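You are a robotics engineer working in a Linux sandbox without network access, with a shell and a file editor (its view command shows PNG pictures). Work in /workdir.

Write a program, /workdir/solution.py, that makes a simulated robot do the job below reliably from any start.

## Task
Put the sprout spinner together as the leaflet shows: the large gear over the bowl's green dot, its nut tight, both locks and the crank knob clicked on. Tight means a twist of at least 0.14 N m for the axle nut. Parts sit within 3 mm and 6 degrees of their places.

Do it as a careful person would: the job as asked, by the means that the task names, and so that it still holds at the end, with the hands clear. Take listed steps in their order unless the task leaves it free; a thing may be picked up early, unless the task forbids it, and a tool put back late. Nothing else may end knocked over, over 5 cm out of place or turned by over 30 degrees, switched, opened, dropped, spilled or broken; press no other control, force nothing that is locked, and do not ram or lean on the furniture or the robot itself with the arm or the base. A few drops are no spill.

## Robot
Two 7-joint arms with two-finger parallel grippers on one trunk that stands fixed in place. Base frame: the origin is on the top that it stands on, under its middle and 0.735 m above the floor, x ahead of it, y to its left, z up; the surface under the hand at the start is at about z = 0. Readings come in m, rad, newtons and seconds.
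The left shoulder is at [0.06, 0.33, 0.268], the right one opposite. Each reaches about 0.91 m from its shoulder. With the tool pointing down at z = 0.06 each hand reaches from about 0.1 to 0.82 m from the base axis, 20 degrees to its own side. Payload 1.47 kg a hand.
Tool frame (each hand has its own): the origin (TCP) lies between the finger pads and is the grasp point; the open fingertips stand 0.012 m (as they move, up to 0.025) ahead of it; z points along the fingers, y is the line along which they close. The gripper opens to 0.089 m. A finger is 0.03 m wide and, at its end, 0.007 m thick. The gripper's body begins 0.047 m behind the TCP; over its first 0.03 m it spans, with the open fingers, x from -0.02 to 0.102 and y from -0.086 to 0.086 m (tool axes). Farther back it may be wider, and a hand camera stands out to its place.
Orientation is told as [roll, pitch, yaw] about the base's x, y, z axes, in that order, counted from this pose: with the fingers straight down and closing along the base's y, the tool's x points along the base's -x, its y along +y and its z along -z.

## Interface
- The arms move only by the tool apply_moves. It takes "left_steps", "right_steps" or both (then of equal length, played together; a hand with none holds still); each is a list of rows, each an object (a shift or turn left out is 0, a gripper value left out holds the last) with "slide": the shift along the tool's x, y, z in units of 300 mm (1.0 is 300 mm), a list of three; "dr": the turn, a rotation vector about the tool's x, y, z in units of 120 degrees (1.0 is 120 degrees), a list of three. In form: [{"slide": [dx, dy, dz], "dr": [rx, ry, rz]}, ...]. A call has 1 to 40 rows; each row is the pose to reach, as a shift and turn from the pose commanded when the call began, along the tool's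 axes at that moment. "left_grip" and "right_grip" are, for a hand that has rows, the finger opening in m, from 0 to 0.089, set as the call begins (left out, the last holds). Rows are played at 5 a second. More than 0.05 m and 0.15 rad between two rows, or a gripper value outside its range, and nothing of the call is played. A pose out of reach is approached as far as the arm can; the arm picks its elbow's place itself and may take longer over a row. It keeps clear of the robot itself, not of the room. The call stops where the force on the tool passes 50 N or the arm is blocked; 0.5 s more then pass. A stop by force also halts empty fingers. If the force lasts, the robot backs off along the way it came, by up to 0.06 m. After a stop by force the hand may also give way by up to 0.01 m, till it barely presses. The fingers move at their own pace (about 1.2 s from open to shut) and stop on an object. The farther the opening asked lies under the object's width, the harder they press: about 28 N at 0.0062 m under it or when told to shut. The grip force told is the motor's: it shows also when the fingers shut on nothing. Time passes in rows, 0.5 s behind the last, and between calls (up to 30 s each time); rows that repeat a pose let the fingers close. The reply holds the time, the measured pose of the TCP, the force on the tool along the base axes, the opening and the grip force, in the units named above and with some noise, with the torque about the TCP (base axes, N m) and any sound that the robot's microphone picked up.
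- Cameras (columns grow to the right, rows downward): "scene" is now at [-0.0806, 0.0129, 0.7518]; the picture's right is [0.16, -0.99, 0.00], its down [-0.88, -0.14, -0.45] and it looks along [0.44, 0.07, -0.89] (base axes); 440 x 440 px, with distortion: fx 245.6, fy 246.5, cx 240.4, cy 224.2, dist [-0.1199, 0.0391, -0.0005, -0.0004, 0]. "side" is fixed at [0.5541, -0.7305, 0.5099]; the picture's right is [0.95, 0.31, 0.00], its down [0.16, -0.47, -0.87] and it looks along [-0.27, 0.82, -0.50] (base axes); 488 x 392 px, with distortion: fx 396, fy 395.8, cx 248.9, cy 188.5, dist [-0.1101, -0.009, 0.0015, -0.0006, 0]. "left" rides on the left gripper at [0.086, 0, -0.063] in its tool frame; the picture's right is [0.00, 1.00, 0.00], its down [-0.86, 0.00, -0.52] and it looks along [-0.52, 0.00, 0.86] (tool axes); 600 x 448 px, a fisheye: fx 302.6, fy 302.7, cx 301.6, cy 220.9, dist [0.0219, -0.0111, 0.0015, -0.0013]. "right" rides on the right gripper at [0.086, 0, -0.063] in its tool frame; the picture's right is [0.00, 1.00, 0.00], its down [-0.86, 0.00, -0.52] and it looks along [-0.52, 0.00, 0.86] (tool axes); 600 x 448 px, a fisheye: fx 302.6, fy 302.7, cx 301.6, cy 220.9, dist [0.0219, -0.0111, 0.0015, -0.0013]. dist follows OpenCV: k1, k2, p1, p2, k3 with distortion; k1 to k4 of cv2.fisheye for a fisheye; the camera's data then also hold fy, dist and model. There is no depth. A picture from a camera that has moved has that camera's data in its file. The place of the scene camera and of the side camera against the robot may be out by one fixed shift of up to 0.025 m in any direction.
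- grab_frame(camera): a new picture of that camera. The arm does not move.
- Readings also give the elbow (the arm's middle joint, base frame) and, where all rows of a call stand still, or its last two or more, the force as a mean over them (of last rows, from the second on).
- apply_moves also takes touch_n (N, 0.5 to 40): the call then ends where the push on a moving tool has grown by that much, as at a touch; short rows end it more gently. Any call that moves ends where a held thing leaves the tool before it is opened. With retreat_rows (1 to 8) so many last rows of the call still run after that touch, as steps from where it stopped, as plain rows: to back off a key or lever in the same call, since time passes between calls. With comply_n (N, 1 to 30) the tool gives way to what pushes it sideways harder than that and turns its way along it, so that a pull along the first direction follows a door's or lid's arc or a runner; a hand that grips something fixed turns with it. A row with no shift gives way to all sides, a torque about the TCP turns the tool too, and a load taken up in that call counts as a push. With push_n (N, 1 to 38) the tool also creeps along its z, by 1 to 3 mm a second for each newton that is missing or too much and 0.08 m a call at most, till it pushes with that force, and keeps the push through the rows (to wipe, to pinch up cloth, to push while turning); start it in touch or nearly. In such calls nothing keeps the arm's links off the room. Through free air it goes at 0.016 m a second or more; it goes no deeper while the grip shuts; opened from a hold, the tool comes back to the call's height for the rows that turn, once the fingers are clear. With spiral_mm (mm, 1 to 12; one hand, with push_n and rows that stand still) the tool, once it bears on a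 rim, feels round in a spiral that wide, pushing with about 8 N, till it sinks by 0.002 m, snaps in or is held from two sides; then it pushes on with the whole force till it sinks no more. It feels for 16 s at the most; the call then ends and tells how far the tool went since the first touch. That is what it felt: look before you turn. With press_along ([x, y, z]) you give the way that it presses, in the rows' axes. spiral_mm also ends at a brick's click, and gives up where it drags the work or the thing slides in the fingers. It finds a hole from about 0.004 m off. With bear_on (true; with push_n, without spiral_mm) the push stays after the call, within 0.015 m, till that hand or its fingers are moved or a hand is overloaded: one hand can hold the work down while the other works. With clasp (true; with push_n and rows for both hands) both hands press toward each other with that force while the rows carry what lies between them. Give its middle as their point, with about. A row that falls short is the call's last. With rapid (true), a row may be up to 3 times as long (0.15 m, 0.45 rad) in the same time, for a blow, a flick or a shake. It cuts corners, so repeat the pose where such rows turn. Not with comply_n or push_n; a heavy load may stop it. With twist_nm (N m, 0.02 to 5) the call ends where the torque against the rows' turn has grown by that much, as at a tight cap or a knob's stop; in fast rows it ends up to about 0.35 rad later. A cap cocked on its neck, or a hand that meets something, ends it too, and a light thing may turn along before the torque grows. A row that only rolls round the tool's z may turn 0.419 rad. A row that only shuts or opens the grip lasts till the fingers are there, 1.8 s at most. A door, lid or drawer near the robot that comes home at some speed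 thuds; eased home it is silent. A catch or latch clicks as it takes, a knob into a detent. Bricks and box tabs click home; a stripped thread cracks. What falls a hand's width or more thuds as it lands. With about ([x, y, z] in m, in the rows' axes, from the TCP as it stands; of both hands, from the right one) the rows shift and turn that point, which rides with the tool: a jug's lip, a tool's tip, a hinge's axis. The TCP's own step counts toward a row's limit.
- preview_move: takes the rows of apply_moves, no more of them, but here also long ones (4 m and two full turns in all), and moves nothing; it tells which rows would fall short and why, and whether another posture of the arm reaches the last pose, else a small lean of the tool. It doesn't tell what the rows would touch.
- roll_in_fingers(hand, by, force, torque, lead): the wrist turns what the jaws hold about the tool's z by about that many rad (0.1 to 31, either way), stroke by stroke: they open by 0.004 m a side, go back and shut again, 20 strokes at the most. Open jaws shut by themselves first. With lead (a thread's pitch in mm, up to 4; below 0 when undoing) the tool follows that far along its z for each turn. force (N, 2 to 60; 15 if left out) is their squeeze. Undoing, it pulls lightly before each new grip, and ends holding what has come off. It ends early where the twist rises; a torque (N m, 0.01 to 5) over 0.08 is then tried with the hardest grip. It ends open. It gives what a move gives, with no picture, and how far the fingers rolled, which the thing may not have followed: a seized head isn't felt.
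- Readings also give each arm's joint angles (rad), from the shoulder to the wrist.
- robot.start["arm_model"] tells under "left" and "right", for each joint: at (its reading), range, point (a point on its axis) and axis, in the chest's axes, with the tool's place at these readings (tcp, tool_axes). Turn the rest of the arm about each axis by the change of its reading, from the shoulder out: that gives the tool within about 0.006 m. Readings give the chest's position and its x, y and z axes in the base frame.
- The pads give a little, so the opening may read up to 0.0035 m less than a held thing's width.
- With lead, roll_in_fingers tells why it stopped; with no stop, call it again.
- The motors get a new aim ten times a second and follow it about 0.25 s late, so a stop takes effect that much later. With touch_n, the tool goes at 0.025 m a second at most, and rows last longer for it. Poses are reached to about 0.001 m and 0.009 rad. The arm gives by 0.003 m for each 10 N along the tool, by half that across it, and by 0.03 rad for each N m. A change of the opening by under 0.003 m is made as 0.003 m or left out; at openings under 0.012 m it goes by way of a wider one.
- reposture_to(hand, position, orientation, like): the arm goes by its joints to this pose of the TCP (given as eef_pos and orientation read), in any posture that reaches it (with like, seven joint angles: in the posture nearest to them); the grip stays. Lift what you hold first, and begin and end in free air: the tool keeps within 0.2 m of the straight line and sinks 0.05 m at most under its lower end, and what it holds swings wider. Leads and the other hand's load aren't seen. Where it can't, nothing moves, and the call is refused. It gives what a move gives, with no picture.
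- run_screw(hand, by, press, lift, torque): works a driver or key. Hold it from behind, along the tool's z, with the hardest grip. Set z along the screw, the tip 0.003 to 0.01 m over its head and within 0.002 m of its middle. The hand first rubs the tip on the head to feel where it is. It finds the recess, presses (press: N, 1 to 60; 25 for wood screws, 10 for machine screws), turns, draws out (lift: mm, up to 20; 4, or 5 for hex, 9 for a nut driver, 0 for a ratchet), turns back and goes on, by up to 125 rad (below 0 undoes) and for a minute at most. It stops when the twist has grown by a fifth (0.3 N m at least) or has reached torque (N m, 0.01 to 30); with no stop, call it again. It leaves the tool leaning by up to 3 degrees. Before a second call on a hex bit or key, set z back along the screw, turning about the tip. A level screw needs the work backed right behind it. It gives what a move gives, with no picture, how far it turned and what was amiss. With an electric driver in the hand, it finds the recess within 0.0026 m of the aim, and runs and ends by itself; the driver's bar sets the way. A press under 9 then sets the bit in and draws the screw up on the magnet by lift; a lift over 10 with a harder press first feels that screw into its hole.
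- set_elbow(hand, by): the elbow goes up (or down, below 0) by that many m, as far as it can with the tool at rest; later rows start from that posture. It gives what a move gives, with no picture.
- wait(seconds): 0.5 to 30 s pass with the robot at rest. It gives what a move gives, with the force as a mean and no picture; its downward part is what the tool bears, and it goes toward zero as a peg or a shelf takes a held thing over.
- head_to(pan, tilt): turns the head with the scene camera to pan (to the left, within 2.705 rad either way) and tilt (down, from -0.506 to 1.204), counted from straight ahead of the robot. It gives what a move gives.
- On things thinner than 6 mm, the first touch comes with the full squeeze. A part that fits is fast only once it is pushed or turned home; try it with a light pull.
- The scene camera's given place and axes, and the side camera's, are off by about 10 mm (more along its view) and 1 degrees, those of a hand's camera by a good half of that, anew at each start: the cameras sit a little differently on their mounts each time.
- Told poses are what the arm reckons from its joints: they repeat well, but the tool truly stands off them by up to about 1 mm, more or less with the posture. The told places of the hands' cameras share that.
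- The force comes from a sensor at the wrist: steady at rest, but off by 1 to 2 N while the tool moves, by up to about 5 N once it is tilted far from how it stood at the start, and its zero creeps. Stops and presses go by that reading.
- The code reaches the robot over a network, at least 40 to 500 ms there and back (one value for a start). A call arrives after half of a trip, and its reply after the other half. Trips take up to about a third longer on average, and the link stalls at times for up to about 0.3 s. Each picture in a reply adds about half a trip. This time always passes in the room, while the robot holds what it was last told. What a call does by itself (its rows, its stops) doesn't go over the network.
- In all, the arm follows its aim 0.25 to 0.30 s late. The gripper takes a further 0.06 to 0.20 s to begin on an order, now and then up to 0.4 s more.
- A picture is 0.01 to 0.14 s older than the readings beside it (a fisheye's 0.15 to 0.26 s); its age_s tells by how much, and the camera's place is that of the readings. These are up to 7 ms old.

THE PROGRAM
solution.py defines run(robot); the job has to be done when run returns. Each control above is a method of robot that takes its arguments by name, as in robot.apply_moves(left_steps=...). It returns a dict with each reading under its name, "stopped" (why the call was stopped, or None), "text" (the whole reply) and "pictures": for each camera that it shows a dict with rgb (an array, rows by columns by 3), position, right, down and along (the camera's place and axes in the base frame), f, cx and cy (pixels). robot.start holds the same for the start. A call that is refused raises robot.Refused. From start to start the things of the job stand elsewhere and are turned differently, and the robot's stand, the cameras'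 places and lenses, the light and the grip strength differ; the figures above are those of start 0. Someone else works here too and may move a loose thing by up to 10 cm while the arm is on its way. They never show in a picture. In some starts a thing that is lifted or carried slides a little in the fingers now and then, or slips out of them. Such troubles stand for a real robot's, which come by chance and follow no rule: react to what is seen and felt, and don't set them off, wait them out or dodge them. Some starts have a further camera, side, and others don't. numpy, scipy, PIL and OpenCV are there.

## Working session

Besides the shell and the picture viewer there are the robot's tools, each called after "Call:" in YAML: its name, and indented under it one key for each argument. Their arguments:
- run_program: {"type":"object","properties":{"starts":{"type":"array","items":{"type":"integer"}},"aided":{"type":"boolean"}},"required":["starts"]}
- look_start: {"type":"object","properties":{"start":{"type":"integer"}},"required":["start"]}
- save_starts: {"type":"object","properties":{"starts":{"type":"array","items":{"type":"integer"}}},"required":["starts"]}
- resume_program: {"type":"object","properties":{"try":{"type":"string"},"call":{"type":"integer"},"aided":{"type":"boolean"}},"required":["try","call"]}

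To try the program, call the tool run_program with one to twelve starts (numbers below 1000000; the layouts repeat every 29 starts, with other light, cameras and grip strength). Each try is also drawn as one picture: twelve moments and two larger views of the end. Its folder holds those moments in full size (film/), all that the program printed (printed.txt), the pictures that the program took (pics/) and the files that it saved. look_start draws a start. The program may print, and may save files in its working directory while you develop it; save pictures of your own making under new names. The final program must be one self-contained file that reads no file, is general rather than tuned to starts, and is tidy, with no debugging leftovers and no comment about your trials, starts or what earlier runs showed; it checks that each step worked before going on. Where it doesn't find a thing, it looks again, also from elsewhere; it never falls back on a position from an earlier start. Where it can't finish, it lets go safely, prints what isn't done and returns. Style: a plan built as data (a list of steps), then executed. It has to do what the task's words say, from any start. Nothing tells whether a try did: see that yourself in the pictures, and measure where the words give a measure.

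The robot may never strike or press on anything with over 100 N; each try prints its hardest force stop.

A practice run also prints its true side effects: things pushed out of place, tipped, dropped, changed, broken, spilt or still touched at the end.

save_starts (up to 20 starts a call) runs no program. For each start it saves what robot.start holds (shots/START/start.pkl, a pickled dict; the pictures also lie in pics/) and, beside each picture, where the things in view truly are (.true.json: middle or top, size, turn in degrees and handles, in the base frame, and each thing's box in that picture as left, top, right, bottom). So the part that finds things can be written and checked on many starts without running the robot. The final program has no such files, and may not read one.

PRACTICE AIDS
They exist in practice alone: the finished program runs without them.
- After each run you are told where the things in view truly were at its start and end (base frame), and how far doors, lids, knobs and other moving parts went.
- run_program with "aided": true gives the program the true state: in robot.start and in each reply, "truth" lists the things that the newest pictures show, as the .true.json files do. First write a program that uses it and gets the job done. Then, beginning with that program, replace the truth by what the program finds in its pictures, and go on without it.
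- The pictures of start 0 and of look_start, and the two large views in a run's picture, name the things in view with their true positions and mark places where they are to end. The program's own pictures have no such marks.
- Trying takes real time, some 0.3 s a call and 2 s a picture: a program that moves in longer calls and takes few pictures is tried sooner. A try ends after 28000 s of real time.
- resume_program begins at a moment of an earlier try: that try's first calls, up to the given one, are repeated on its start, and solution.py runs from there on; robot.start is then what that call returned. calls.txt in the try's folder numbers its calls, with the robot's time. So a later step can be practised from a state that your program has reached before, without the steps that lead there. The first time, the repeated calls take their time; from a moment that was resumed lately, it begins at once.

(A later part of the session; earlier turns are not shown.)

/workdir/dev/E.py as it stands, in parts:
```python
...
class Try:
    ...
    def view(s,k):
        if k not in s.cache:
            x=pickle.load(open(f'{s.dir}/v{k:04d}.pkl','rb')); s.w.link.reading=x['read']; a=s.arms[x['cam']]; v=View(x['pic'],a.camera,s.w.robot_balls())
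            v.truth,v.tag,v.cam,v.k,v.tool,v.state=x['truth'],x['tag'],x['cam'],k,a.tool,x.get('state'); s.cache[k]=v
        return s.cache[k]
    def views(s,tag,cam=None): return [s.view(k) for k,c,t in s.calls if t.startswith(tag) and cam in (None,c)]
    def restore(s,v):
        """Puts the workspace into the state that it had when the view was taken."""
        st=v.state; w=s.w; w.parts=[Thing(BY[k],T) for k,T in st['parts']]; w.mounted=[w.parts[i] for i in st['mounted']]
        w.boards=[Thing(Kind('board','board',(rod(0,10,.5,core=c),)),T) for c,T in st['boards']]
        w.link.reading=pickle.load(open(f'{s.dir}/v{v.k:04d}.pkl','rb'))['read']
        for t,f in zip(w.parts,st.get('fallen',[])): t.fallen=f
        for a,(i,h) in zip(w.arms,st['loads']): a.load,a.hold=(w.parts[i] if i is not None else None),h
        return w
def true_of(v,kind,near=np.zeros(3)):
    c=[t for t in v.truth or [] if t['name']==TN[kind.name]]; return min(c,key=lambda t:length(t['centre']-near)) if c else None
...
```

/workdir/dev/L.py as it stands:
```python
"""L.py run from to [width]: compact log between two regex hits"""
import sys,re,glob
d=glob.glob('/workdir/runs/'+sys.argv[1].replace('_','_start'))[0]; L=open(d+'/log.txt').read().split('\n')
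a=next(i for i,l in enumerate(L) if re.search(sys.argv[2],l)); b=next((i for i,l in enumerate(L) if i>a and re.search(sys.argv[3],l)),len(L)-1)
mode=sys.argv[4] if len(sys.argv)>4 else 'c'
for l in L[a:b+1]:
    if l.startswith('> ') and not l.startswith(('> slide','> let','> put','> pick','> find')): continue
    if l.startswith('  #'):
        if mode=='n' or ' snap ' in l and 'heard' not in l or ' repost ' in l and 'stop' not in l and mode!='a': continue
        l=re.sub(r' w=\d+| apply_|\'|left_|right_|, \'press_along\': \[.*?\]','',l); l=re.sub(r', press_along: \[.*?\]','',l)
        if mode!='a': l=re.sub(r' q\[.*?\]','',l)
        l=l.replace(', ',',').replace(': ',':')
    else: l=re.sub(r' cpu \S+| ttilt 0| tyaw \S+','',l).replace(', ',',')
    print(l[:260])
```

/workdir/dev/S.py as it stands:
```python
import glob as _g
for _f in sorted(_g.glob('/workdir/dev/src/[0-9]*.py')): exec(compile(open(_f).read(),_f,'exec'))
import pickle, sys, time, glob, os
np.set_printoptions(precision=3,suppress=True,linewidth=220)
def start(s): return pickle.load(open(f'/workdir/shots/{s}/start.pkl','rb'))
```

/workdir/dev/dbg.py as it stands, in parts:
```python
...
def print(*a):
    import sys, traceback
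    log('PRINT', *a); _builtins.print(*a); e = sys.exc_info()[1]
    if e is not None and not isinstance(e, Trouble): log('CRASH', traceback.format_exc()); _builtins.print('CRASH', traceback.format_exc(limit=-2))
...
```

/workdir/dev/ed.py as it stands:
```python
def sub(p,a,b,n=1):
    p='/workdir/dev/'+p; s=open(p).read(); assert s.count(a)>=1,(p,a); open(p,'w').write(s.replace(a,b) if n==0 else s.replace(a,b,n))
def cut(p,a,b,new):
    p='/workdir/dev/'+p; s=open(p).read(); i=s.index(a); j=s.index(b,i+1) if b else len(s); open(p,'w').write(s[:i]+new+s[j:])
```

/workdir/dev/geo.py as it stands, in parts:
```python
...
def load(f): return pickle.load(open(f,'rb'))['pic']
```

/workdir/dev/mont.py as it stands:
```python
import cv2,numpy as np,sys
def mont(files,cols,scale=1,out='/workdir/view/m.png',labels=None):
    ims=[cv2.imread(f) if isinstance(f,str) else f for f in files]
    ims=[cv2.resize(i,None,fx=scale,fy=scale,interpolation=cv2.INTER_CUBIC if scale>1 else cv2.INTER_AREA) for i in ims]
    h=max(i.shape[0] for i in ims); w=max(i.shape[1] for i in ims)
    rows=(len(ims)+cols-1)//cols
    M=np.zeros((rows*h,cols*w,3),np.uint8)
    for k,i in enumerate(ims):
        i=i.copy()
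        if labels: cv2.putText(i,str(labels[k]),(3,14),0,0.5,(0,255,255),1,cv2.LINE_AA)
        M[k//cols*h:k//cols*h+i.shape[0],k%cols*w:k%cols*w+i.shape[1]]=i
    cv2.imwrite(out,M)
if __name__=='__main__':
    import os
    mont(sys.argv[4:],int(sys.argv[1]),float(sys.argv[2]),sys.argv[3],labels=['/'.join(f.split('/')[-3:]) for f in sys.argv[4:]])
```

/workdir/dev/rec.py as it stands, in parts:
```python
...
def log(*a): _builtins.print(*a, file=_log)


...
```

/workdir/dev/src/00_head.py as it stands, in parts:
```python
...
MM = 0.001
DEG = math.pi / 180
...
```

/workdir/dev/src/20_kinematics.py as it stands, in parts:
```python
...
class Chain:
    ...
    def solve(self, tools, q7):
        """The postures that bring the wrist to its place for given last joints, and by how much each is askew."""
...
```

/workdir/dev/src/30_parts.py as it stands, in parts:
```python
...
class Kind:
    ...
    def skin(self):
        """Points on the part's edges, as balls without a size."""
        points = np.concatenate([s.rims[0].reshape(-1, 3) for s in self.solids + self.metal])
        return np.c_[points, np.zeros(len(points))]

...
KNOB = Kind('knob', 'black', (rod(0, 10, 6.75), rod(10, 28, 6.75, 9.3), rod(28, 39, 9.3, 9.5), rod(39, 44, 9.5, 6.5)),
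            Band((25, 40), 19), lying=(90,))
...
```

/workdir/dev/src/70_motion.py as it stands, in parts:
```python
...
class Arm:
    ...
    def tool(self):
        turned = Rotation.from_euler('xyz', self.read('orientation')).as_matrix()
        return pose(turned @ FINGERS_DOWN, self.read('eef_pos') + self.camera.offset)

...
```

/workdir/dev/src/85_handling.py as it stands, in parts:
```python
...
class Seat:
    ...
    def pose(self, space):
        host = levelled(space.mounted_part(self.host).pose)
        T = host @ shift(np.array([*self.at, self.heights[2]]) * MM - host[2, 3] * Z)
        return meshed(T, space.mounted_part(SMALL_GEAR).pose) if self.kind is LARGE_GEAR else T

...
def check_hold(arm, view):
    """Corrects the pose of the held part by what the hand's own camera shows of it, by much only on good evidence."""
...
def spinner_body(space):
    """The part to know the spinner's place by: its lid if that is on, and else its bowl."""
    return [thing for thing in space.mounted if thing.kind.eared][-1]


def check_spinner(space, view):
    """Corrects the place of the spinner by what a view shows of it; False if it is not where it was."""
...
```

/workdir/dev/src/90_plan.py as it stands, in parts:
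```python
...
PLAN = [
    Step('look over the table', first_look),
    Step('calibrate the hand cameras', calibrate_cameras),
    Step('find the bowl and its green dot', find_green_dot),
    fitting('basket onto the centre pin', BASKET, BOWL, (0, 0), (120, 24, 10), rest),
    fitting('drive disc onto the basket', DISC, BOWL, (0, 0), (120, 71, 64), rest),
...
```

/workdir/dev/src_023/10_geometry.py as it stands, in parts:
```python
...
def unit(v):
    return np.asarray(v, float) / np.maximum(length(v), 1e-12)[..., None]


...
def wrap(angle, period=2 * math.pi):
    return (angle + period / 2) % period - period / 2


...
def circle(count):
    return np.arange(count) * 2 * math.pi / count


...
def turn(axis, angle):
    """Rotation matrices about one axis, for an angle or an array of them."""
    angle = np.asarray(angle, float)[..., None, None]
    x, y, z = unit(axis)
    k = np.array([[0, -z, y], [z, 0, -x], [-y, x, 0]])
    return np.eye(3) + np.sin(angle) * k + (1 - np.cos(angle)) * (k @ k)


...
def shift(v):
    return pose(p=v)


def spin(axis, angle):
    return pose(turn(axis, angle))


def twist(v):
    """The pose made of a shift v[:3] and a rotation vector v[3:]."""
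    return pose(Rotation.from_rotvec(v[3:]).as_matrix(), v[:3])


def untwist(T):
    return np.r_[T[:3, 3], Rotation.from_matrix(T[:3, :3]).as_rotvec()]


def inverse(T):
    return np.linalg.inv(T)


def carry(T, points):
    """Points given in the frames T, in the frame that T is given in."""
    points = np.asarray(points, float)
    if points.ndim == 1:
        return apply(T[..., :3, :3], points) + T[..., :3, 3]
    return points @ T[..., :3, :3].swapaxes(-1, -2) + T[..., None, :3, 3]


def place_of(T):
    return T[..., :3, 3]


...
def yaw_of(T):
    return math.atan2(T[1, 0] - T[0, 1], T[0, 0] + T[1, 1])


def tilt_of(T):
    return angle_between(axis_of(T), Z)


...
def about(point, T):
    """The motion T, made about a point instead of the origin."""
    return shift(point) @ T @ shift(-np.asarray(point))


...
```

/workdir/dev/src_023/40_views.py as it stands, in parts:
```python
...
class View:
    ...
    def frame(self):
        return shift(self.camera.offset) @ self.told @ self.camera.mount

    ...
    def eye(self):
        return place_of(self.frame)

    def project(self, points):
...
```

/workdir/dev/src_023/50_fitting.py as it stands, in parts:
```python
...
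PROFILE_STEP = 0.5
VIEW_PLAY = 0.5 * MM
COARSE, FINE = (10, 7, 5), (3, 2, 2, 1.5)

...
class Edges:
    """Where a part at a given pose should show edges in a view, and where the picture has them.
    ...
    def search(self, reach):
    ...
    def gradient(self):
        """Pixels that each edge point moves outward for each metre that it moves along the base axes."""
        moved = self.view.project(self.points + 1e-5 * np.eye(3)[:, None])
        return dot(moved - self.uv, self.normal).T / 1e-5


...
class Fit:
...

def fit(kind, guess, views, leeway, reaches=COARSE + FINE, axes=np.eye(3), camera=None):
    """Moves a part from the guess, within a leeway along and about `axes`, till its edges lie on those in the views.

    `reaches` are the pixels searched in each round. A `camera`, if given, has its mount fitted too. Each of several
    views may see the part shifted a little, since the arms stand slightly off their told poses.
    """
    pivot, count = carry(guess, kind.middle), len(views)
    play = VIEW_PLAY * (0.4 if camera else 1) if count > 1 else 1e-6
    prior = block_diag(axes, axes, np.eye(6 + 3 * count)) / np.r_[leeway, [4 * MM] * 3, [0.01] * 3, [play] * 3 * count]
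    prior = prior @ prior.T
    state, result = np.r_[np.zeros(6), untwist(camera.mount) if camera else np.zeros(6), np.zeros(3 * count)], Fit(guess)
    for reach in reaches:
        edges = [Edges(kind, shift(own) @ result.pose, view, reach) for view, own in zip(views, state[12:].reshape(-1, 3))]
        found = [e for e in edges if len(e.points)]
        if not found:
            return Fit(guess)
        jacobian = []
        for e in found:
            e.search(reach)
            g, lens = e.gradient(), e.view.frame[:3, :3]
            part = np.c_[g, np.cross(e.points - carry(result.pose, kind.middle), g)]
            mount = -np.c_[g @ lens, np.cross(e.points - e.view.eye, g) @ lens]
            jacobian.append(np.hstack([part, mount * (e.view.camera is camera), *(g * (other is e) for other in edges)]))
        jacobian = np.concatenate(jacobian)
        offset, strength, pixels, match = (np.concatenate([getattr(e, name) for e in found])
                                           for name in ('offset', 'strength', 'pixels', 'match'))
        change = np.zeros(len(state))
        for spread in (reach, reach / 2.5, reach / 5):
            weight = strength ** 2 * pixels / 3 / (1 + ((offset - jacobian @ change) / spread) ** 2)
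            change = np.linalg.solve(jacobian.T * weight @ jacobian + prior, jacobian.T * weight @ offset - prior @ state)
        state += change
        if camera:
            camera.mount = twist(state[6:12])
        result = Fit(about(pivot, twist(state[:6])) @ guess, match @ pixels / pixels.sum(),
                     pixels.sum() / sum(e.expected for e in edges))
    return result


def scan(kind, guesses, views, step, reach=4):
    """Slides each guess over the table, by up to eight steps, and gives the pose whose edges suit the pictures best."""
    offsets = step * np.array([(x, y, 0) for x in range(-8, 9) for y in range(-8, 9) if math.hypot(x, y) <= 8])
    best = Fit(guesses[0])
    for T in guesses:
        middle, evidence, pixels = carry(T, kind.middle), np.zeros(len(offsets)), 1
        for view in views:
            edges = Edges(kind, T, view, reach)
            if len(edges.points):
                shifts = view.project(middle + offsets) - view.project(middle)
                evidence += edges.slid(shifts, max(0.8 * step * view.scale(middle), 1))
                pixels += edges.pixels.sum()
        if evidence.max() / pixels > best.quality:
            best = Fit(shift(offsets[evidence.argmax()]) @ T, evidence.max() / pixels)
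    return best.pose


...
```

```bash
cd /workdir; python dev/U.py 023 11 | cut -c1-420; python dev/U.py 022 11 | cut -c1-420; python --version
```

```text
knob 5 95s P-137.6/-138.0 L(-1.0 -0.3 -0.5) !!no grip on the knob leads to its seat P-137.6/-138.0 L(-0.9 -0.3 -0.5) !!no grip on the knob leads to its seat P-137.6/-138.0 L(-0.7 -0.7 -0.5) !!no grip on the knob leads to its seat P-137.6/-138.0 L(-0.8 -0.6 -0.5) !!no grip on the knob leads to its seat P-137.6/-138.0 L(-0.8 -0.5 -0.5) !!no grip on the knob leads to its seat P-137.6/-138.0 L(-0.7 -0.5 -0.5) !!no grip o
knob 6 175s P-5.0/-5.0 L(-4.0 -1.4 7.2) !!no grip on the knob leads to its seat P-5.3/-5.0 L(-0.8 -0.2 4.1) !!no grip on the knob leads to its seat P-5.2/-5.0 L(-0.3 0.3 3.8) !!no grip on the knob leads to its seat P-5.2/-5.0 L(0.1 -0.7 0.9) !!no grip on the knob leads to its seat P-5.2/-5.0 L(-0.6 0.3 0.2) !!no grip on the knob leads to its seat P-5.3/-5.0 L(-2.2 -0.3 1.5) !!no grip on the knob leads to its seat P-5
knob 10 100s P-167.4/-167.0 L(-0.5 0.3 -0.5) R a-90 u0 d5.0 t0 H.50/.50(-2.4 -0.6 -1.4) S.60/.32(0.8 0.2 0.9) SPIRAL-snap on -3.4[-2.6 -1.9] I.57(1.2 -0.2 0.0)
knob 11 67s P-63.3/-63.0 L(-0.6 -0.0 0.5) R a60 u9 d4.0 t30 H.40/.48(0.2 1.4 -1.2) S.78/.26(0.3 0.5 -0.1) on -1.2[0.2 0.1] snap@17 I.40(-2.3 -0.0 0.6)
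knob 17 140s P123.3/123.0 RECOGNISE L(0.4 0.8 -0.4) R a-120 u9 d4.0 t16 RELAY90 H.17/.51(-1.1 -1.1 0.7) L(0.7 -0.8 0.5) R a-75 u-3 d3.5 t15 H.40/.54(-0.0 0.0 0.5) S!.29/.15(0.6 -0.2 -0.4) FIND_SPIN H.22/.53(-0.7 -0.8 0.2) S!.30/.14(-0.4 -1.1 -0.3) SPIRAL-snap on -0.7[-2.3 0.3] I.30(-0.1 -1.3 -0.4)
knob 23 339s P95.3/95.0 L(-0.3 0.8 0.5) R a-105 u3 d3.5 t15 RELAY90 H.43/.54(0.4 6.0 3.4) L(-0.1 -0.2 0.5) R a-75 u-3 d3.5 t15 H.53/.50(0.4 1.7 -1.3) S.54/.30(1.5 -2.1 -0.6) NOT 28.7[-0.4 -0.3] H.70/.53(0.4 2.4 -0.9) S.60/.21(2.0 -2.4 -0.4) SPIRAL on -2.5[4.6 -0.0] PUSH_WITH PUSH_WITH !!the knob does not click P98.3/98.0 RECOGNISE L(1.0 0.6 -0.1) L a15 u10 d11.5 t16 H.35/.42(-0.2 -0.4 -0.8) S.70/.66(0.4 0.5 -1.2) SPI
knob 0 5s 
knob 1 6s 
knob 3 14s 
knob 12 3s 
Python 3.13.15
```

```bash
cd /workdir; python dev/L.py 023_23 "=== STEP 11" "does not click" a | grep -v "travel" | cut -c1-200 | sed -n '14,75p'
```

```text
< next_move right a-105 u3 d3.5 t15 RELAY90 [0.24,0.032,0.019]
> pick_up knob right
  #365 t=860.9 {steps:1,grip:0.031} p[198.1,-515.5,88.3] F[0.4,0.4,-0.1] M[-0.06,0.05,0.01] gap 30.8 q[-0.99,-0.38,-0.03,2.83,0.11,0.94,0.31]
  #366 t=862.1 repost {hand:right} p[197.7,-511.1,104.0] F[0.1,0.1,0.0] M[-0.02,0.01,-0.01] gap 30.8 q[-0.98,-0.45,-0.02,2.83,0.1,1.01,0.32]
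  #368 t=865.6 {steps:12,touch_n:6} p[195.7,-498.3,53.1] F[0.5,-0.6,0.3] M[0.05,0.04,0.01] gap 30.8 q[-0.96,-0.33,-0.02,2.92,0.14,0.79,0.3]
  #369 t=868.1 {steps:8,touch_n:6} p[194.8,-495.0,41.3] F[0.2,0.3,0.1] M[-0.05,0.03,0.01] gap 30.8 q[-0.94,-0.29,-0.03,2.94,0.15,0.73,0.3]
  #370 t=869.6 {steps:1,grip:0.0} p[195.0,-495.2,41.4] F[0.3,0.1,0.3] M[-0.06,0.03,0.01] gap 18.8 q[-0.95,-0.28,-0.02,2.93,0.14,0.74,0.3]
  #371 t=872.8 {steps:12,touch_n:12} p[195.2,-494.9,91.0] F[0.4,0.2,0.0] M[-0.03,0.05,0.01] gap 18.8 q[-0.96,-0.48,-0.02,2.89,0.11,0.97,0.34]
< pick_up q 0.57 seen 1.00 knob mid[197.0,-501.9,69.1] tilt 90.1 yaw 100.5 ERR[0.0,1.1,50.1] ttilt 90
> put_down right
  #372 t=875.6 repost {hand:left} p[350.2,252.3,550.2] F[0.2,0.3,0.3] M[-0.03,0.03,0.01] gap 88.4 q[0.27,-0.31,-0.01,1.37,0.0,2.07,-2.11]
  #373 t=876.9 repost {hand:right} p[195.3,-494.9,179.7] F[0.2,0.1,-0.2] M[-0.02,0.03,0.0] gap 18.8 q[-0.96,-0.67,-0.03,2.73,0.09,1.32,0.38]
  #374 t=879.2 repost {hand:right} p[351.2,-310.9,192.1] F[0.6,0.0,0.2] M[-0.01,0.08,-0.02] gap 18.8 q[0.09,-0.37,-0.01,2.48,-0.02,1.27,-0.0]
  #375 t=882.0 repost {hand:right} p[240.6,0.9,180.7] F[0.4,-0.5,-0.1] M[0.06,0.05,-0.02] gap 18.8 q[1.08,-0.06,0.06,2.23,-0.12,1.22,-0.38]
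  #376 t=883.2 repost {hand:right} p[239.8,1.0,91.9] F[0.4,-0.8,-0.3] M[0.11,0.07,-0.04] gap 18.8 q[1.06,0.09,0.08,2.34,-0.15,0.96,-0.33]
< check_hold q 0.43 seen 0.54 far 0.69 change [-1.6,-0.0,-5.6,0.0,0.4,-0.0] knob mid[240.4,15.0,71.4] tilt 90.2 yaw -89.8 ERR[0.4,6.0,3.4] ttilt 86
  #378 t=886.5 {steps:11,touch_n:6} p[239.2,-3.9,45.6] F[0.4,-0.8,-0.4] M[0.1,0.05,-0.02] gap 18.8 q[1.14,0.18,-0.01,2.38,-0.16,0.83,-0.32]
  #379 t=888.3 {steps:13,touch_n:2} p[239.1,-3.8,43.2] F[0.5,-0.7,0.0] M[0.08,0.08,-0.02] gap 18.8 q[1.14,0.19,-0.01,2.38,-0.16,0.82,-0.32] stopped in row 5 (right hand):the force on the tool changed 
> let_go right
  #380 t=889.6 {steps:1,grip:0.031} p[239.0,-3.8,43.2] F[0.6,-0.7,-0.3] M[0.08,0.09,-0.02] gap 30.8 q[1.14,0.19,-0.01,2.38,-0.16,0.82,-0.32]
  #381 t=893.2 {steps:14,touch_n:12} p[239.0,13.4,105.8] F[0.7,-0.6,-0.5] M[0.07,0.1,-0.04] gap 30.8 q[1.13,0.1,0.01,2.28,-0.13,1.03,-0.35]
  #382 t=894.9 {steps:1,grip:0.0888} p[239.1,13.3,105.7] F[0.6,-0.8,-0.5] M[0.09,0.09,-0.03] gap 88.4 q[1.13,0.1,0.01,2.28,-0.13,1.03,-0.35]
  #383 t=898.0 repost {hand:right} p[349.6,-252.7,550.4] F[0.3,-0.3,-0.2] M[0.04,0.05,-0.01] gap 88.4 q[0.27,-0.3,-0.01,1.37,-0.0,2.08,-0.34]
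  #384 t=900.9 repost {hand:left} p[278.0,24.1,78.2] F[1.5,0.3,0.4] M[-0.02,0.16,-0.01] gap 88.4 q[0.67,0.14,0.04,2.36,0.56,0.99,-2.48]
< best_nearby q 0.52 knob mid[238.6,4.1,19.5] tilt 90.0 yaw -90.3 ERR[-0.4,0.1,0.5] ttilt 90
  #386 t=903.8 repost {hand:left} p[360.6,331.3,550.1] F[-0.1,0.0,0.4] M[0.01,0.0,0.01] gap 88.4 q[0.04,-0.3,-0.03,1.37,-0.0,2.07,-2.47]
  #387 t=906.7 repost {hand:right} p[244.7,14.0,89.0] F[0.7,-0.4,-0.3] M[0.05,0.11,-0.05] gap 88.4 q[1.02,0.15,0.06,2.26,0.0,1.0,0.03]
< best_nearby q 0.51 knob mid[238.9,3.8,19.5] tilt 90.0 yaw -89.0 ERR[-0.1,-0.2,0.5] ttilt 90
< locate knob mid[238.9,3.8,19.5] tilt 90.0 yaw -89.0 ERR[-0.1,-0.2,0.5] ttilt 90
< next_move right a-75 u-3 d3.5 t15 SEAT
> pick_up knob right
  #389 t=909.6 {steps:1,grip:0.031} p[245.0,14.0,88.8] F[0.8,-0.2,-0.1] M[0.02,0.12,-0.05] gap 30.8 q[1.02,0.16,0.06,2.26,0.0,1.0,0.03]
  #390 t=911.6 repost {hand:right} p[239.0,-27.5,104.4] F[0.3,0.2,0.0] M[-0.03,0.05,0.0] gap 30.8 q[1.01,-0.3,-0.01,2.82,0.35,0.42,-0.88]
  #392 t=915.1 {steps:12,touch_n:6} p[239.4,-13.0,53.3] F[0.3,0.0,0.2] M[-0.02,0.04,0.01] gap 30.8 q[1.13,-0.06,-0.04,2.78,0.59,0.22,-1.07]
  #393 t=917.5 {steps:8,touch_n:6} p[239.4,-10.2,41.2] F[0.5,0.1,0.0] M[-0.03,0.07,0.02] gap 30.8 q[1.14,-0.0,-0.04,2.76,0.7,0.19,-1.15]
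  #394 t=918.8 {steps:1,grip:0.0} p[238.5,-10.1,41.3] F[0.4,0.3,0.4] M[-0.03,0.07,0.01] gap 18.8 q[1.15,-0.0,-0.04,2.76,0.7,0.19,-1.15]
  #395 t=921.7 {steps:11,touch_n:12} p[239.3,-9.8,91.2] F[0.4,0.3,-0.1] M[-0.06,0.06,0.01] gap 18.8 q[1.05,-0.2,-0.01,2.78,0.39,0.36,-0.9]
< pick_up q 0.46 seen 1.00 knob mid[239.5,4.2,69.4] tilt 90.0 yaw -88.9 ERR[0.5,0.2,50.4] ttilt 90
  #396 t=923.4 repost {hand:right} p[239.6,-10.7,250.0] F[0.7,0.3,-0.2] M[-0.05,0.1,0.03] gap 18.8 q[0.99,-0.53,-0.01,2.54,0.18,0.93,-0.7]
  #397 t=925.0 repost {hand:right} p[227.3,-94.9,198.3] F[1.2,-0.5,-0.3] M[0.08,0.15,-0.1] gap 18.8 q[1.07,-0.16,0.02,2.29,-0.17,1.51,-0.56]
  #398 t=926.6 repost {hand:right} p[263.6,-146.6,250.2] F[0.6,-2.0,-1.0] M[-0.05,0.02,-0.06] gap 18.8 q[1.11,0.22,0.1,2.04,-0.52,2.1,-0.38]
  #399 t=927.7 repost {hand:right} p[262.1,-146.5,190.4] F[0.7,-2.2,-0.8] M[-0.01,0.02,-0.07] gap 18.8 q[1.16,0.33,0.04,2.09,-0.49,1.96,-0.32]
< check_hold q 0.53 seen 0.50 far 0.76 change [-2.2,-0.2,-1.4,-0.0,2.7,0.0] knob mid[264.4,-166.3,175.7] tilt 2.8 yaw -84.7 ERR[0.4,1.7,-1.3]
< check_spinner True q 0.54 seen 0.30 lid mid[316.5,-199.1,99.4] tilt 0.1 yaw -94.4 ERR[1.5,-2.1,-0.6]
> slide_on knob right
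  #401 t=929.2 {steps:2} p[264.6,-150.6,189.8] F[0.4,-2.1,-1.0] M[-0.05,0.0,-0.03] gap 18.8 q[1.16,0.36,0.04,2.08,-0.51,1.99,-0.32]
  #402 t=931.4 {steps:9,touch_n:6} p[263.9,-150.7,163.8] F[0.5,-1.1,0.9] M[-0.09,0.0,-0.08] gap 18.8 q[1.15,0.42,0.04,2.08,-0.5,1.94,-0.29] stopped in row 7 (right hand):the force on the tool changed 
< slide_on False short 28.7 off [-0.4,-0.3]
  #403 t=932.9 {steps:4,touch_n:12} p[263.9,-150.9,173.8] F[0.6,-2.0,-0.9] M[-0.05,0.0,-0.05] gap 18.8 q[1.15,0.39,0.04,2.08,-0.5,1.96,-0.3]
  #404 t=934.0 repost {hand:right} p[264.2,-150.4,191.0] F[0.5,-1.7,-1.2] M[-0.09,0.0,-0.06] gap 18.8 q[1.15,0.36,0.05,2.08,-0.51,1.99,-0.32]
< check_hold q 0.70 seen 0.53 far 0.82 change [-0.2,0.0,-0.3,0.0,-0.2,0.0] knob mid[266.4,-170.6,177.1] tilt 0.4 yaw -84.7 ERR[0.4,2.4,-0.9] ttilt 3
< check_spinner True q 0.60 seen 0.21 lid mid[317.0,-199.4,99.6] tilt 0.1 yaw -95.4 ERR[2.0,-2.4,-0.4]
> slide_on knob right
  #406 t=935.5 {steps:2} p[265.8,-150.8,191.7] F[0.6,-2.0,-0.9] M[-0.04,0.02,-0.06] gap 18.8 q[1.14,0.35,0.04,2.08,-0.51,1.99,-0.31]
  #407 t=938.3 {steps:10,touch_n:6} p[265.2,-149.9,150.5] F[0.6,-2.0,-0.8] M[-0.03,0.01,-0.07] gap 18.8 q[1.13,0.45,0.04,2.07,-0.49,1.91,-0.26]
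  #408 t=939.4 {steps:2} p[265.4,-149.9,150.7] F[0.5,-1.9,-0.9] M[-0.04,0.01,-0.04] gap 18.8 q[1.14,0.45,0.04,2.07,-0.5,1.92,-0.28]
  #409 t=940.6 {steps:2} p[265.3,-150.2,151.7] F[0.5,-1.9,-0.9] M[-0.04,0.01,-0.06] gap 18.8 q[1.13,0.44,0.04,2.07,-0.49,1.92,-0.26]
  #410 t=942.9 {steps:19,touch_n:3} p[265.4,-150.3,146.4] F[0.7,-2.0,-0.4] M[-0.06,0.02,-0.07] gap 18.8 q[1.13,0.46,0.04,2.07,-0.49,1.9,-0.26] stopped in row 8 (right hand):the force on the tool chang
  #411 t=944.8 {steps:6,push_n:3.1} p[265.4,-150.2,146.3] F[0.4,-2.0,3.1] M[-0.13,0.03,-0.07] gap 18.8 q[1.13,0.46,0.04,2.07,-0.49,1.91,-0.26]
  #412 t=955.5 {steps:6,push_n:9.1,spiral_mm:4} p[269.9,-150.2,133.0] F[0.6,-2.0,-0.1] M[-0.09,0.01,-0.08] gap 18.8 q[1.12,0.49,0.05,2.06,-0.5,1.88,-0.25] the right tool went since the first touch:[0.
  #413 t=957.4 {steps:6,push_n:3.1} p[269.9,-150.1,133.0] F[0.2,-2.1,3.3] M[-0.11,0.02,-0.07] gap 18.8 q[1.12,0.5,0.05,2.06,-0.5,1.88,-0.25]
< slide_on True short -2.5 off [4.6,-0.0]
```

```bash
cd /workdir/dev; cat t59.py; cat > t74.py <<'EOF'
from E import *
import sys
rows=[]
for name in sys.argv[1:]:
    r=Try(name)
    for m in re.finditer(r'#(\d+) snap \w+ mount\n< check_hold',r.log):
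        k=int(m[1]); step=int(re.findall(r'=== STEP (\d+)',r.log[:m.start()])[-1]); seat=PLAN[step].arguments[0]
        v=r.view(k); w=r.restore(v); arm=r.arms[v.cam]; th=arm.load
        for a,o in zip(w.arms,v.state['offsets']): a.camera.offset=o
        t=true_of(v,th.kind,th.middle); body=spinner_body(w); tb=true_of(v,body.kind)
        if not t or not tb: continue
        rows.append(dict(name=name,k=k,step=step,kind=th.kind.name,t=t,tb=tb,truth=v.truth,first=not re.search(r'check_hold',r.log[r.log.rfind('< pick_up',0,m.start()):m.start()])))
pickle.dump(rows,open('/tmp/aims.pkl','wb')); print(len(rows))
EOF
python t74.py 022_0 022_1 022_3 022_4 022_7 022_12 023_2 023_5 023_6 023_9 023_10 023_11 023_16 023_17 023_18 023_22 023_23 023_27
```

```text
from E import *
for name in sys.argv[1:]:
    r=Try(name); out=[]
    for v in r.views('check_host')+r.views('mount')+r.views('aim'):
        if not any(i is not None for i,h in v.state['loads']): continue
        w=r.restore(v); arm=r.arms[v.cam]
        if not arm.load: continue
        arm.load.pose=arm.tool@arm.hold; k=arm.load.kind
        check_hold(arm,v); t=true_of(v,k,arm.load.middle); e=(carry(arm.load.pose, Z * (k.skin[:, 2].max() / 2)) - t['centre'])*1000 if t else np.zeros(3)
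        body=spinner_body(w); f=fit(body.kind, body.pose, [view_of(w, body, v)], slack(1.5, 0.1, 0.1, 0.5), (5, *FINE))
        ok=check_spinner(w,v); tb=true_of(v,body.kind); eb=(place_of(body.pose)-tb['centre'])*1000 if tb else np.zeros(3)
        out.append(f'{k.name[:5]} H{e.round(1)} S{"" if ok else "!"}{f.quality:.2f}/{f.share_seen:.2f} rel{(e-eb)[:2].round(1)}'.replace('  ',' ').replace('[ ','['))
    print(name,' | '.join(out))Traceback (most recent call last):
  File "/workdir/dev/t74.py", line 9, in <module>
    for a,o in zip(w.arms,v.state['offsets']): a.camera.offset=o
                          ~~~~~~~^^^^^^^^^^^
KeyError: 'offsets'
```

```bash
cd /workdir/dev; cat > t74.py <<'EOF'
from E import *
import sys
def aims(names):
  for name in names:
    r=Try(name)
    for m in re.finditer(r'#(\d+) snap \w+ (?:mount|aim|check_host)\n< check_hold',r.log):
        k=int(m[1]); step=int(re.findall(r'=== STEP (\d+)',r.log[:m.start()])[-1]); seat=PLAN[step].arguments[0]
        if re.search(r'check_hold',r.log[r.log.rfind('< pick_up',0,m.start()):m.start()]): continue
        v=r.view(k); w=r.restore(v); arm=r.arms[v.cam]; th=arm.load
        if not th: continue
        th.pose=arm.tool@arm.hold
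        t=true_of(v,th.kind,th.middle); body=spinner_body(w); tb=true_of(v,body.kind)
        if t and tb: yield name,k,seat,r,v,w,arm,th,t,body,tb
def top(kind): return Z*kind.skin[:,2].max()/2
def seat_err(w,seat,body,tb):
    T=pose(turn(Z,yaw_of(body.pose)+wrap(tb['yaw']*DEG-yaw_of(body.pose),math.pi)),tb['centre'])
    p=carry(inverse(body.pose),place_of(seat.pose(w)))*[1,1,0]
    return (carry(body.pose,p)-carry(T,p))[:2]*1000
if __name__=='__main__':
  rows=[]
  for name,k,seat,r,v,w,arm,th,t,body,tb in aims(sys.argv[1:]):
    h0=(carry(th.pose,top(th.kind))-t['centre'])*1000; tilt0=tilt_of(th.pose)/DEG; s0=seat_err(w,seat,body,tb)
    check_hold(arm,v); h1=(carry(th.pose,top(th.kind))-t['centre'])*1000; ok=check_spinner(w,v); s1=seat_err(w,seat,body,tb)
    d=unit((th.middle-v.eye)*[1,1,0])[:2]; B=np.array([d,[-d[1],d[0]]])
    rows.append((name,th.kind.name,B@h0[:2],B@h1[:2],B@s0,B@s1,h0[2],h1[2],tilt0,tilt_of(th.pose)/DEG,t.get('tilt',0),ok,tilt_of(arm.tool@spin(X,math.pi))/DEG))
  pickle.dump(rows,open(f'/tmp/aims_{sys.argv[1]}.pkl','wb'))
EOF
cat > t75.py <<'EOF'
import pickle,glob,numpy as np,sys
rows=sum((pickle.load(open(f,'rb')) for f in glob.glob('/tmp/aims_*.pkl')),[])
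for kind in dict.fromkeys(r[1] for r in rows):
    R=[r for r in rows if r[1]==kind]; h0,h1,s0,s1=(np.array([r[i] for r in R]) for i in (2,3,4,5))
    rms=lambda e:'%.1f/%.1f'%(np.sqrt((np.minimum((e**2).sum(1),16)).mean()),np.hypot(*e.T).max())
    print(f'{kind:11}',len(R),'mean h0',h0.mean(0).round(1),'h1',h1.mean(0).round(1),'s0',np.median(s0,0).round(1),'s1',np.median(s1,0).round(1),'| h0s0',rms(h0-s0),'h1s0',rms(h1-s0),'h0s1',rms(h0-s1),'h1s1',rms(h1-s1))
    if kind in sys.argv[1:]:
        for r in R: print('   ',r[0],*[x.round(1) for x in r[2:6]],'z %.1f %.1f tilt %.1f %.1f true %s %s hand %.0f'%r[6:])
EOF
rm -f /tmp/aims_*; (python t74.py 022_0 022_1 022_3 022_4 022_7 022_12 023_2 023_5 023_6 >/tmp/a.txt 2>&1 &); python t74.py 023_9 023_10 023_11 023_16 023_17 023_18 023_22 023_23 023_27; sleep 8; cat /tmp/a.txt; python t75.py knob lid lock
```

```text
Traceback (most recent call last):
  File "/workdir/dev/t74.py", line 21, in <module>
    for name,k,seat,r,v,w,arm,th,t,body,tb in aims(sys.argv[1:]):
                                              ~~~~^^^^^^^^^^^^^^
  File "/workdir/dev/t74.py", line 7, in aims
    k=int(m[1]); step=int(re.findall(r'=== STEP (\d+)',r.log[:m.start()])[-1]); seat=PLAN[step].arguments[0]
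                                                                                     ~~~~~~~~~~~~~~~~~~~~^^^
IndexError: tuple index out of range
basket      9 mean h0 [0.1 0.1] h1 [0.4 0.3] s0 [-0.1 -0.2] s1 [0.3 0. ] | h0s0 1.5/2.0 h1s0 1.5/3.2 h0s1 1.3/2.3 h1s1 1.4/3.6
drive disc  8 mean h0 [0.1 0.3] h1 [0.2 0.2] s0 [0.  0.3] s1 [0.3 0. ] | h0s0 1.4/2.2 h1s0 0.9/1.5 h0s1 1.1/1.7 h1s1 0.7/0.9
lid         8 mean h0 [-0.6  0. ] h1 [0.4 0.1] s0 [ 0.1 -0. ] s1 [0.4 0.1] | h0s0 1.3/1.9 h1s0 1.3/2.1 h0s1 1.2/2.1 h1s1 1.1/1.7
    023_9 [-0.3 -1.1] [ 0.4 -1. ] [-0.2 -1.1] [-0.1 -1. ] z -0.3 -0.5 tilt 0.2 0.5 true 0 True hand 0
    023_10 [-1.   1.3] [0.4 1.8] [0.5 0.2] [0.7 0.1] z 5.8 1.4 tilt 0.1 1.6 true 0 True hand 0
    023_11 [-0.2 -0.6] [ 0.3 -0.5] [0.3 0.9] [0.3 0. ] z -0.1 0.3 tilt 0.1 0.7 true 1 True hand 0
    023_16 [-0.3  1.5] [0.6 1.7] [-0.  -0.3] [0.7 1. ] z 0.2 0.5 tilt 0.1 0.8 true 0 True hand 0
    023_17 [-1.  -0.4] [ 1.5 -1.1] [ 0.3 -0.3] [0.4 0.1] z -0.5 -0.4 tilt 0.3 0.7 true 0 True hand 0
    023_18 [-0.7 -1. ] [-0.4 -1.1] [-0.9  0. ] [-0.6  0.5] z 0.0 1.6 tilt 0.2 1.2 true 0 True hand 0
    023_22 [-0.3  0.2] [0.3 0.3] [ 0.3 -0. ] [0.7 0.1] z 6.5 -0.7 tilt 0.2 0.2 true 0 True hand 1
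    023_23 [-0.5  0.6] [-0.1  0.7] [-0.5 -0.1] [-0.4  0.4] z 4.6 1.2 tilt 0.1 0.7 true 0 True hand 0
lock        16 mean h0 [0.2 0. ] h1 [0.4 0. ] s0 [0.3 0.3] s1 [ 0.5 -0. ] | h0s0 1.1/2.2 h1s0 1.1/2.3 h0s1 1.3/3.0 h1s1 1.2/2.9
    023_9 [-0.7  0.3] [-0.5  0.3] [-0.1 -0.6] [-0.3 -0.2] z -0.9 -1.0 tilt 0.2 0.5 true 1 True hand 15
    023_9 [-0.6 -1.1] [-0.5 -1.1] [ 0.2 -0. ] [ 2.2 -0. ] z 0.4 0.7 tilt 0.1 0.1 true 0 True hand 30
    023_10 [0.9 0. ] [0.9 0. ] [1.2 0.3] [ 1.3 -0.4] z 0.0 0.0 tilt 0.2 0.2 true 0 True hand 30
    023_10 [ 0.1 -0.1] [ 0.4 -0.2] [0.6 1.3] [0.5 0.4] z 0.0 0.1 tilt 0.2 0.3 true 0 True hand 15
    023_11 [1.2 1. ] [1.5 1.1] [-0.2  0.7] [1.1 0.7] z -0.2 0.3 tilt 0.1 0.2 true 1 True hand 30
    023_11 [ 2.4 -0.5] [ 2.4 -0.5] [1.5 0.4] [0.5 0.1] z -0.7 -0.7 tilt 0.2 0.2 true 0 True hand 30
    023_16 [-0.5 -0.2] [-0.  -0.2] [0.5 0.3] [0.5 0.3] z -0.2 -1.1 tilt 0.2 0.1 true 3 False hand 75
    023_16 [-0.6  0. ] [0.1 0.1] [-0.6  0.1] [ 0.4 -0.2] z -0.4 -0.1 tilt 0.1 0.1 true 1 True hand 30
    023_17 [-0. -0.] [ 0.1 -0. ] [ 0.3 -0.3] [0.3 0.2] z 0.3 0.4 tilt 0.2 0.2 true 0 True hand 30
    023_17 [0.5 0.1] [-0.1  0.1] [-0.1  0.2] [-0.4  0.9] z 0.8 -0.4 tilt 0.1 0.2 true 0 True hand 0
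    023_18 [-0.5  1.1] [-0.3  1.1] [-0.3  0.3] [ 0.1 -0. ] z -0.1 -0.1 tilt 0.2 0.2 true 0 True hand 0
    023_18 [2.2 0.1] [2.2 0.1] [ 0.7 -1.6] [ 1.9 -0.9] z -0.2 -0.3 tilt 0.1 0.1 true 0 True hand 30
    023_22 [ 0.2 -0.6] [ 0.4 -0.6] [0.7 0.4] [0.5 1. ] z -0.0 0.1 tilt 0.2 0.2 true 0 True hand 15
    023_22 [-0.  -0.7] [ 0.4 -0.7] [ 0.  -0.1] [ 0.  -0.1] z 0.2 -0.2 tilt 0.2 0.2 true 2 False hand 75
    023_23 [-0.3 -0.1] [ 0.  -0.1] [0.4 0.5] [ 1.  -0.3] z -0.8 -0.6 tilt 0.1 0.0 true 0 True hand 0
    023_23 [-0.5  0.8] [-0.7  0.8] [0.3 0.2] [ 0.7 -0.1] z 1.4 1.0 tilt 0.2 0.2 true 1 True hand 75
small gear  7 mean h0 [-0.9 -0.1] h1 [-1.  -0.1] s0 [ 0.1 -0.2] s1 [ 0.3 -0.3] | h0s0 2.1/3.3 h1s0 2.2/3.3 h0s1 2.2/3.5 h1s1 2.1/3.4
large gear  7 mean h0 [ 0.9 -0. ] h1 [ 1.2 -0. ] s0 [0.  0.3] s1 [0.6 0. ] | h0s0 1.6/2.5 h1s0 1.8/2.6 h0s1 1.4/2.7 h1s1 1.4/2.9
nut         4 mean h0 [-0.4  0.1] h1 [-0.3  0.1] s0 [-0.6  0.4] s1 [0.5 0.1] | h0s0 1.3/2.1 h1s0 1.6/2.4 h0s1 1.1/1.3 h1s1 1.0/1.6
knob        5 mean h0 [ 0.2 -0. ] h1 [-0.6 -0. ] s0 [-0.1 -0.2] s1 [0.8 0.8] | h0s0 2.1/7.3 h1s0 2.2/7.3 h0s1 2.4/6.4 h1s1 2.9/5.9
    023_10 [ 1.  -0.1] [-2.1 -0. ] [-0.1  0.6] [0.8 0.8] z -0.4 -1.1 tilt 0.1 0.3 true 1 True hand 90
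    023_11 [ 1.2 -0.9] [ 1.1 -0.9] [ 0.3 -0.2] [ 0.4 -0.5] z -1.3 -1.2 tilt 0.2 0.4 true 0 True hand 60
    023_17 [ 0.1 -0.1] [ 0.  -0.1] [-0.   0.8] [-0.   0.8] z -0.1 0.5 tilt 0.1 0.2 true 0 False hand 75
    023_23 [-0.5  0.7] [-1.6  0.5] [-0.8 -0.6] [2.7 1.1] z 0.1 -1.3 tilt 0.3 2.8 true 0 True hand 75
    023_23 [-1.   0.3] [-0.4  0.2] [-0.3 -7. ] [ 4.3 -3.3] z -1.5 -0.8 tilt 0.2 0.7 true 1 True hand 15
```

```bash
cd /workdir/dev; grep -n "^def draw" -A12 D.py; cat > t76.py <<'EOF'
from t74 import *
ims=[]
for name,k,seat,r,v,w,arm,th,t,body,tb in aims(['023_10','023_11','023_17','023_23']):
    if th.kind is not KNOB: continue
    T0=th.pose; check_hold(arm,v); im=cv2.resize(v.rgb[...,::-1].copy(),None,fx=2,fy=2); im=np.uint8(255*(im/255)**.6)
    for T,c in ((T0,(0,255,0)),(th.pose,(0,0,255))):
        for u in Edges(KNOB,T,v,2).uv: cv2.circle(im,tuple(int(round(2*x+.5)) for x in u),1,c,-1)
    u=(2*v.project(th.middle)).astype(int); y=min(max(u[1]-200,0),896-400); ims.append(im[y:y+400,u[0]-200:u[0]+200])
mont(ims[:6],3)
EOF
python t76.py
```

```text
29:def draw(v,kind,T,size=460,half=None,gam=.7,extra=None,edges=True):
30-    c=v.project(carry(T,kind.middle)); half=half or max(kind.extent*v.scale(carry(T,kind.middle))*1.25,20); k=size/2/half
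31-    M=np.array([[k,0,size/2-k*c[0]],[0,k,size/2-k*c[1]]])
32-    im=cv2.warpAffine(v.rgb[:,:,::-1],M,(size,size),flags=cv2.INTER_CUBIC).astype(np.float32)
33-    im=np.ascontiguousarray((255*np.clip(im/max(np.percentile(im,99.5),1),0,1)**gam).astype(np.uint8))
34-    e=Edges(kind,T,v,2)
35-    if len(e.points) and edges:
36-        e.search(2)
37-        for p,m,o in zip(e.uv,e.match,e.outer):
38-            q=M@np.r_[p,1]; cv2.circle(im,tuple(int(x*16) for x in q),20,(0,255,0) if m>.3 else (255,0,255),-1,cv2.LINE_AA,4)
39-    for s in kind.metal*edges:
40-        for p in v.project(carry(T,s.rims[0].reshape(-1,3))):
41-            q=M@np.r_[p,1]; cv2.circle(im,tuple(int(x*16) for x in q),12,(255,255,0),-1,cv2.LINE_AA,4)
```

View /workdir/view/m.png

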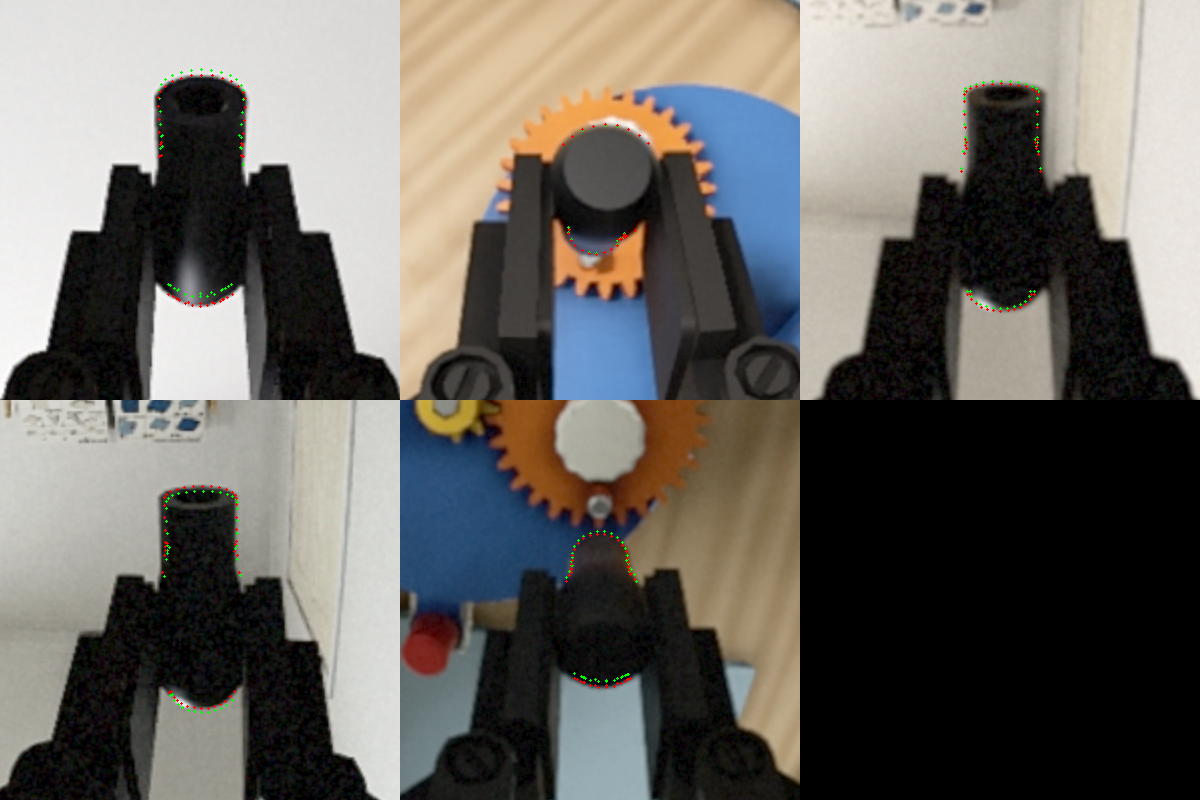

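```bash
cd /workdir/dev; cat > e1.py <<'EOF'
from ed import *
cut('src/50_fitting.py','def fit(','def scan(','''def fit(kind, guess, views, leeway, reaches=COARSE + FINE, axes=np.eye(3), camera=None):
    """Moves a part from the guess, within a leeway along and about `axes`, till its edges lie on those in the views.

    `reaches` are the pixels searched in each round. A `camera`, if given, has its mount fitted too. Each of several
    views may see the part shifted a little, since the arms stand slightly off their told poses, and blur may make it
    look a little larger or smaller.
    """
    pivot, count = carry(guess, kind.middle), len(views)
    play = VIEW_PLAY * (0.4 if camera else 1) if count > 1 else 1e-6
    spreads = np.r_[leeway, [4 * MM] * 3, [0.01] * 3, [play] * 3 * count, BLUR_PIXELS]
    prior = block_diag(axes, axes, np.eye(len(spreads) - 6)) / spreads
    prior = prior @ prior.T
    state, result = np.r_[np.zeros(6), untwist(camera.mount) if camera else np.zeros(6), np.zeros(3 * count + 1)], Fit(guess)
    for reach in reaches:
        edges = [Edges(kind, shift(own) @ result.pose, view, reach) for view, own in zip(views, state[12:-1].reshape(-1, 3))]
        found = [e for e in edges if len(e.points)]
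        if not found:
            return Fit(guess)
        jacobian = []
        for e in found:
            e.search(reach)
            g, lens = e.gradient(), e.view.frame[:3, :3]
            part = np.c_[g, np.cross(e.points - carry(result.pose, kind.middle), g)]
            mount = -np.c_[g @ lens, np.cross(e.points - e.view.eye, g) @ lens] * (e.view.camera is camera)
            jacobian.append(np.column_stack([part, mount, *(g * (other is e) for other in edges), e.outer]))
        jacobian = np.concatenate(jacobian)
        offset, strength, pixels, match = (np.concatenate([getattr(e, name) for e in found])
                                           for name in ('offset', 'strength', 'pixels', 'match'))
        change = np.zeros(len(state))
        for spread in (reach, reach / 2.5, reach / 5):
            weight = strength ** 2 * pixels / 3 / (1 + ((offset - jacobian @ change) / spread) ** 2)
            change = np.linalg.solve(jacobian.T * weight @ jacobian + prior, jacobian.T * weight @ offset - prior @ state)
        state[:-1] += change[:-1]
        if camera:
            camera.mount = twist(state[6:12])
        result = Fit(about(pivot, twist(state[:6])) @ guess, match @ pixels / pixels.sum(),
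                     pixels.sum() / sum(e.expected for e in edges))
    return result


''')
sub('src/50_fitting.py','VIEW_PLAY = 0.5 * MM\n','VIEW_PLAY, BLUR_PIXELS = 0.5 * MM, 0.5\n')
EOF
python e1.py; sed -i 's/seat=PLAN\[step\].arguments\[0\]/seat=PLAN[step+name.startswith("022")*0].arguments[0] if step>2 else None/' t74.py; grep -h "=== STEP" ../runs/022_start0/log.txt | head -5
```

```text
=== STEP 0 look over the table call 0 t=0
=== STEP 1 calibrate the hand cameras call 13 t=12
=== STEP 2 find the bowl and its green dot call 34 t=49
=== STEP 3 basket onto the centre pin call 41 t=66
=== STEP 4 drive disc onto the basket call 80 t=138
```

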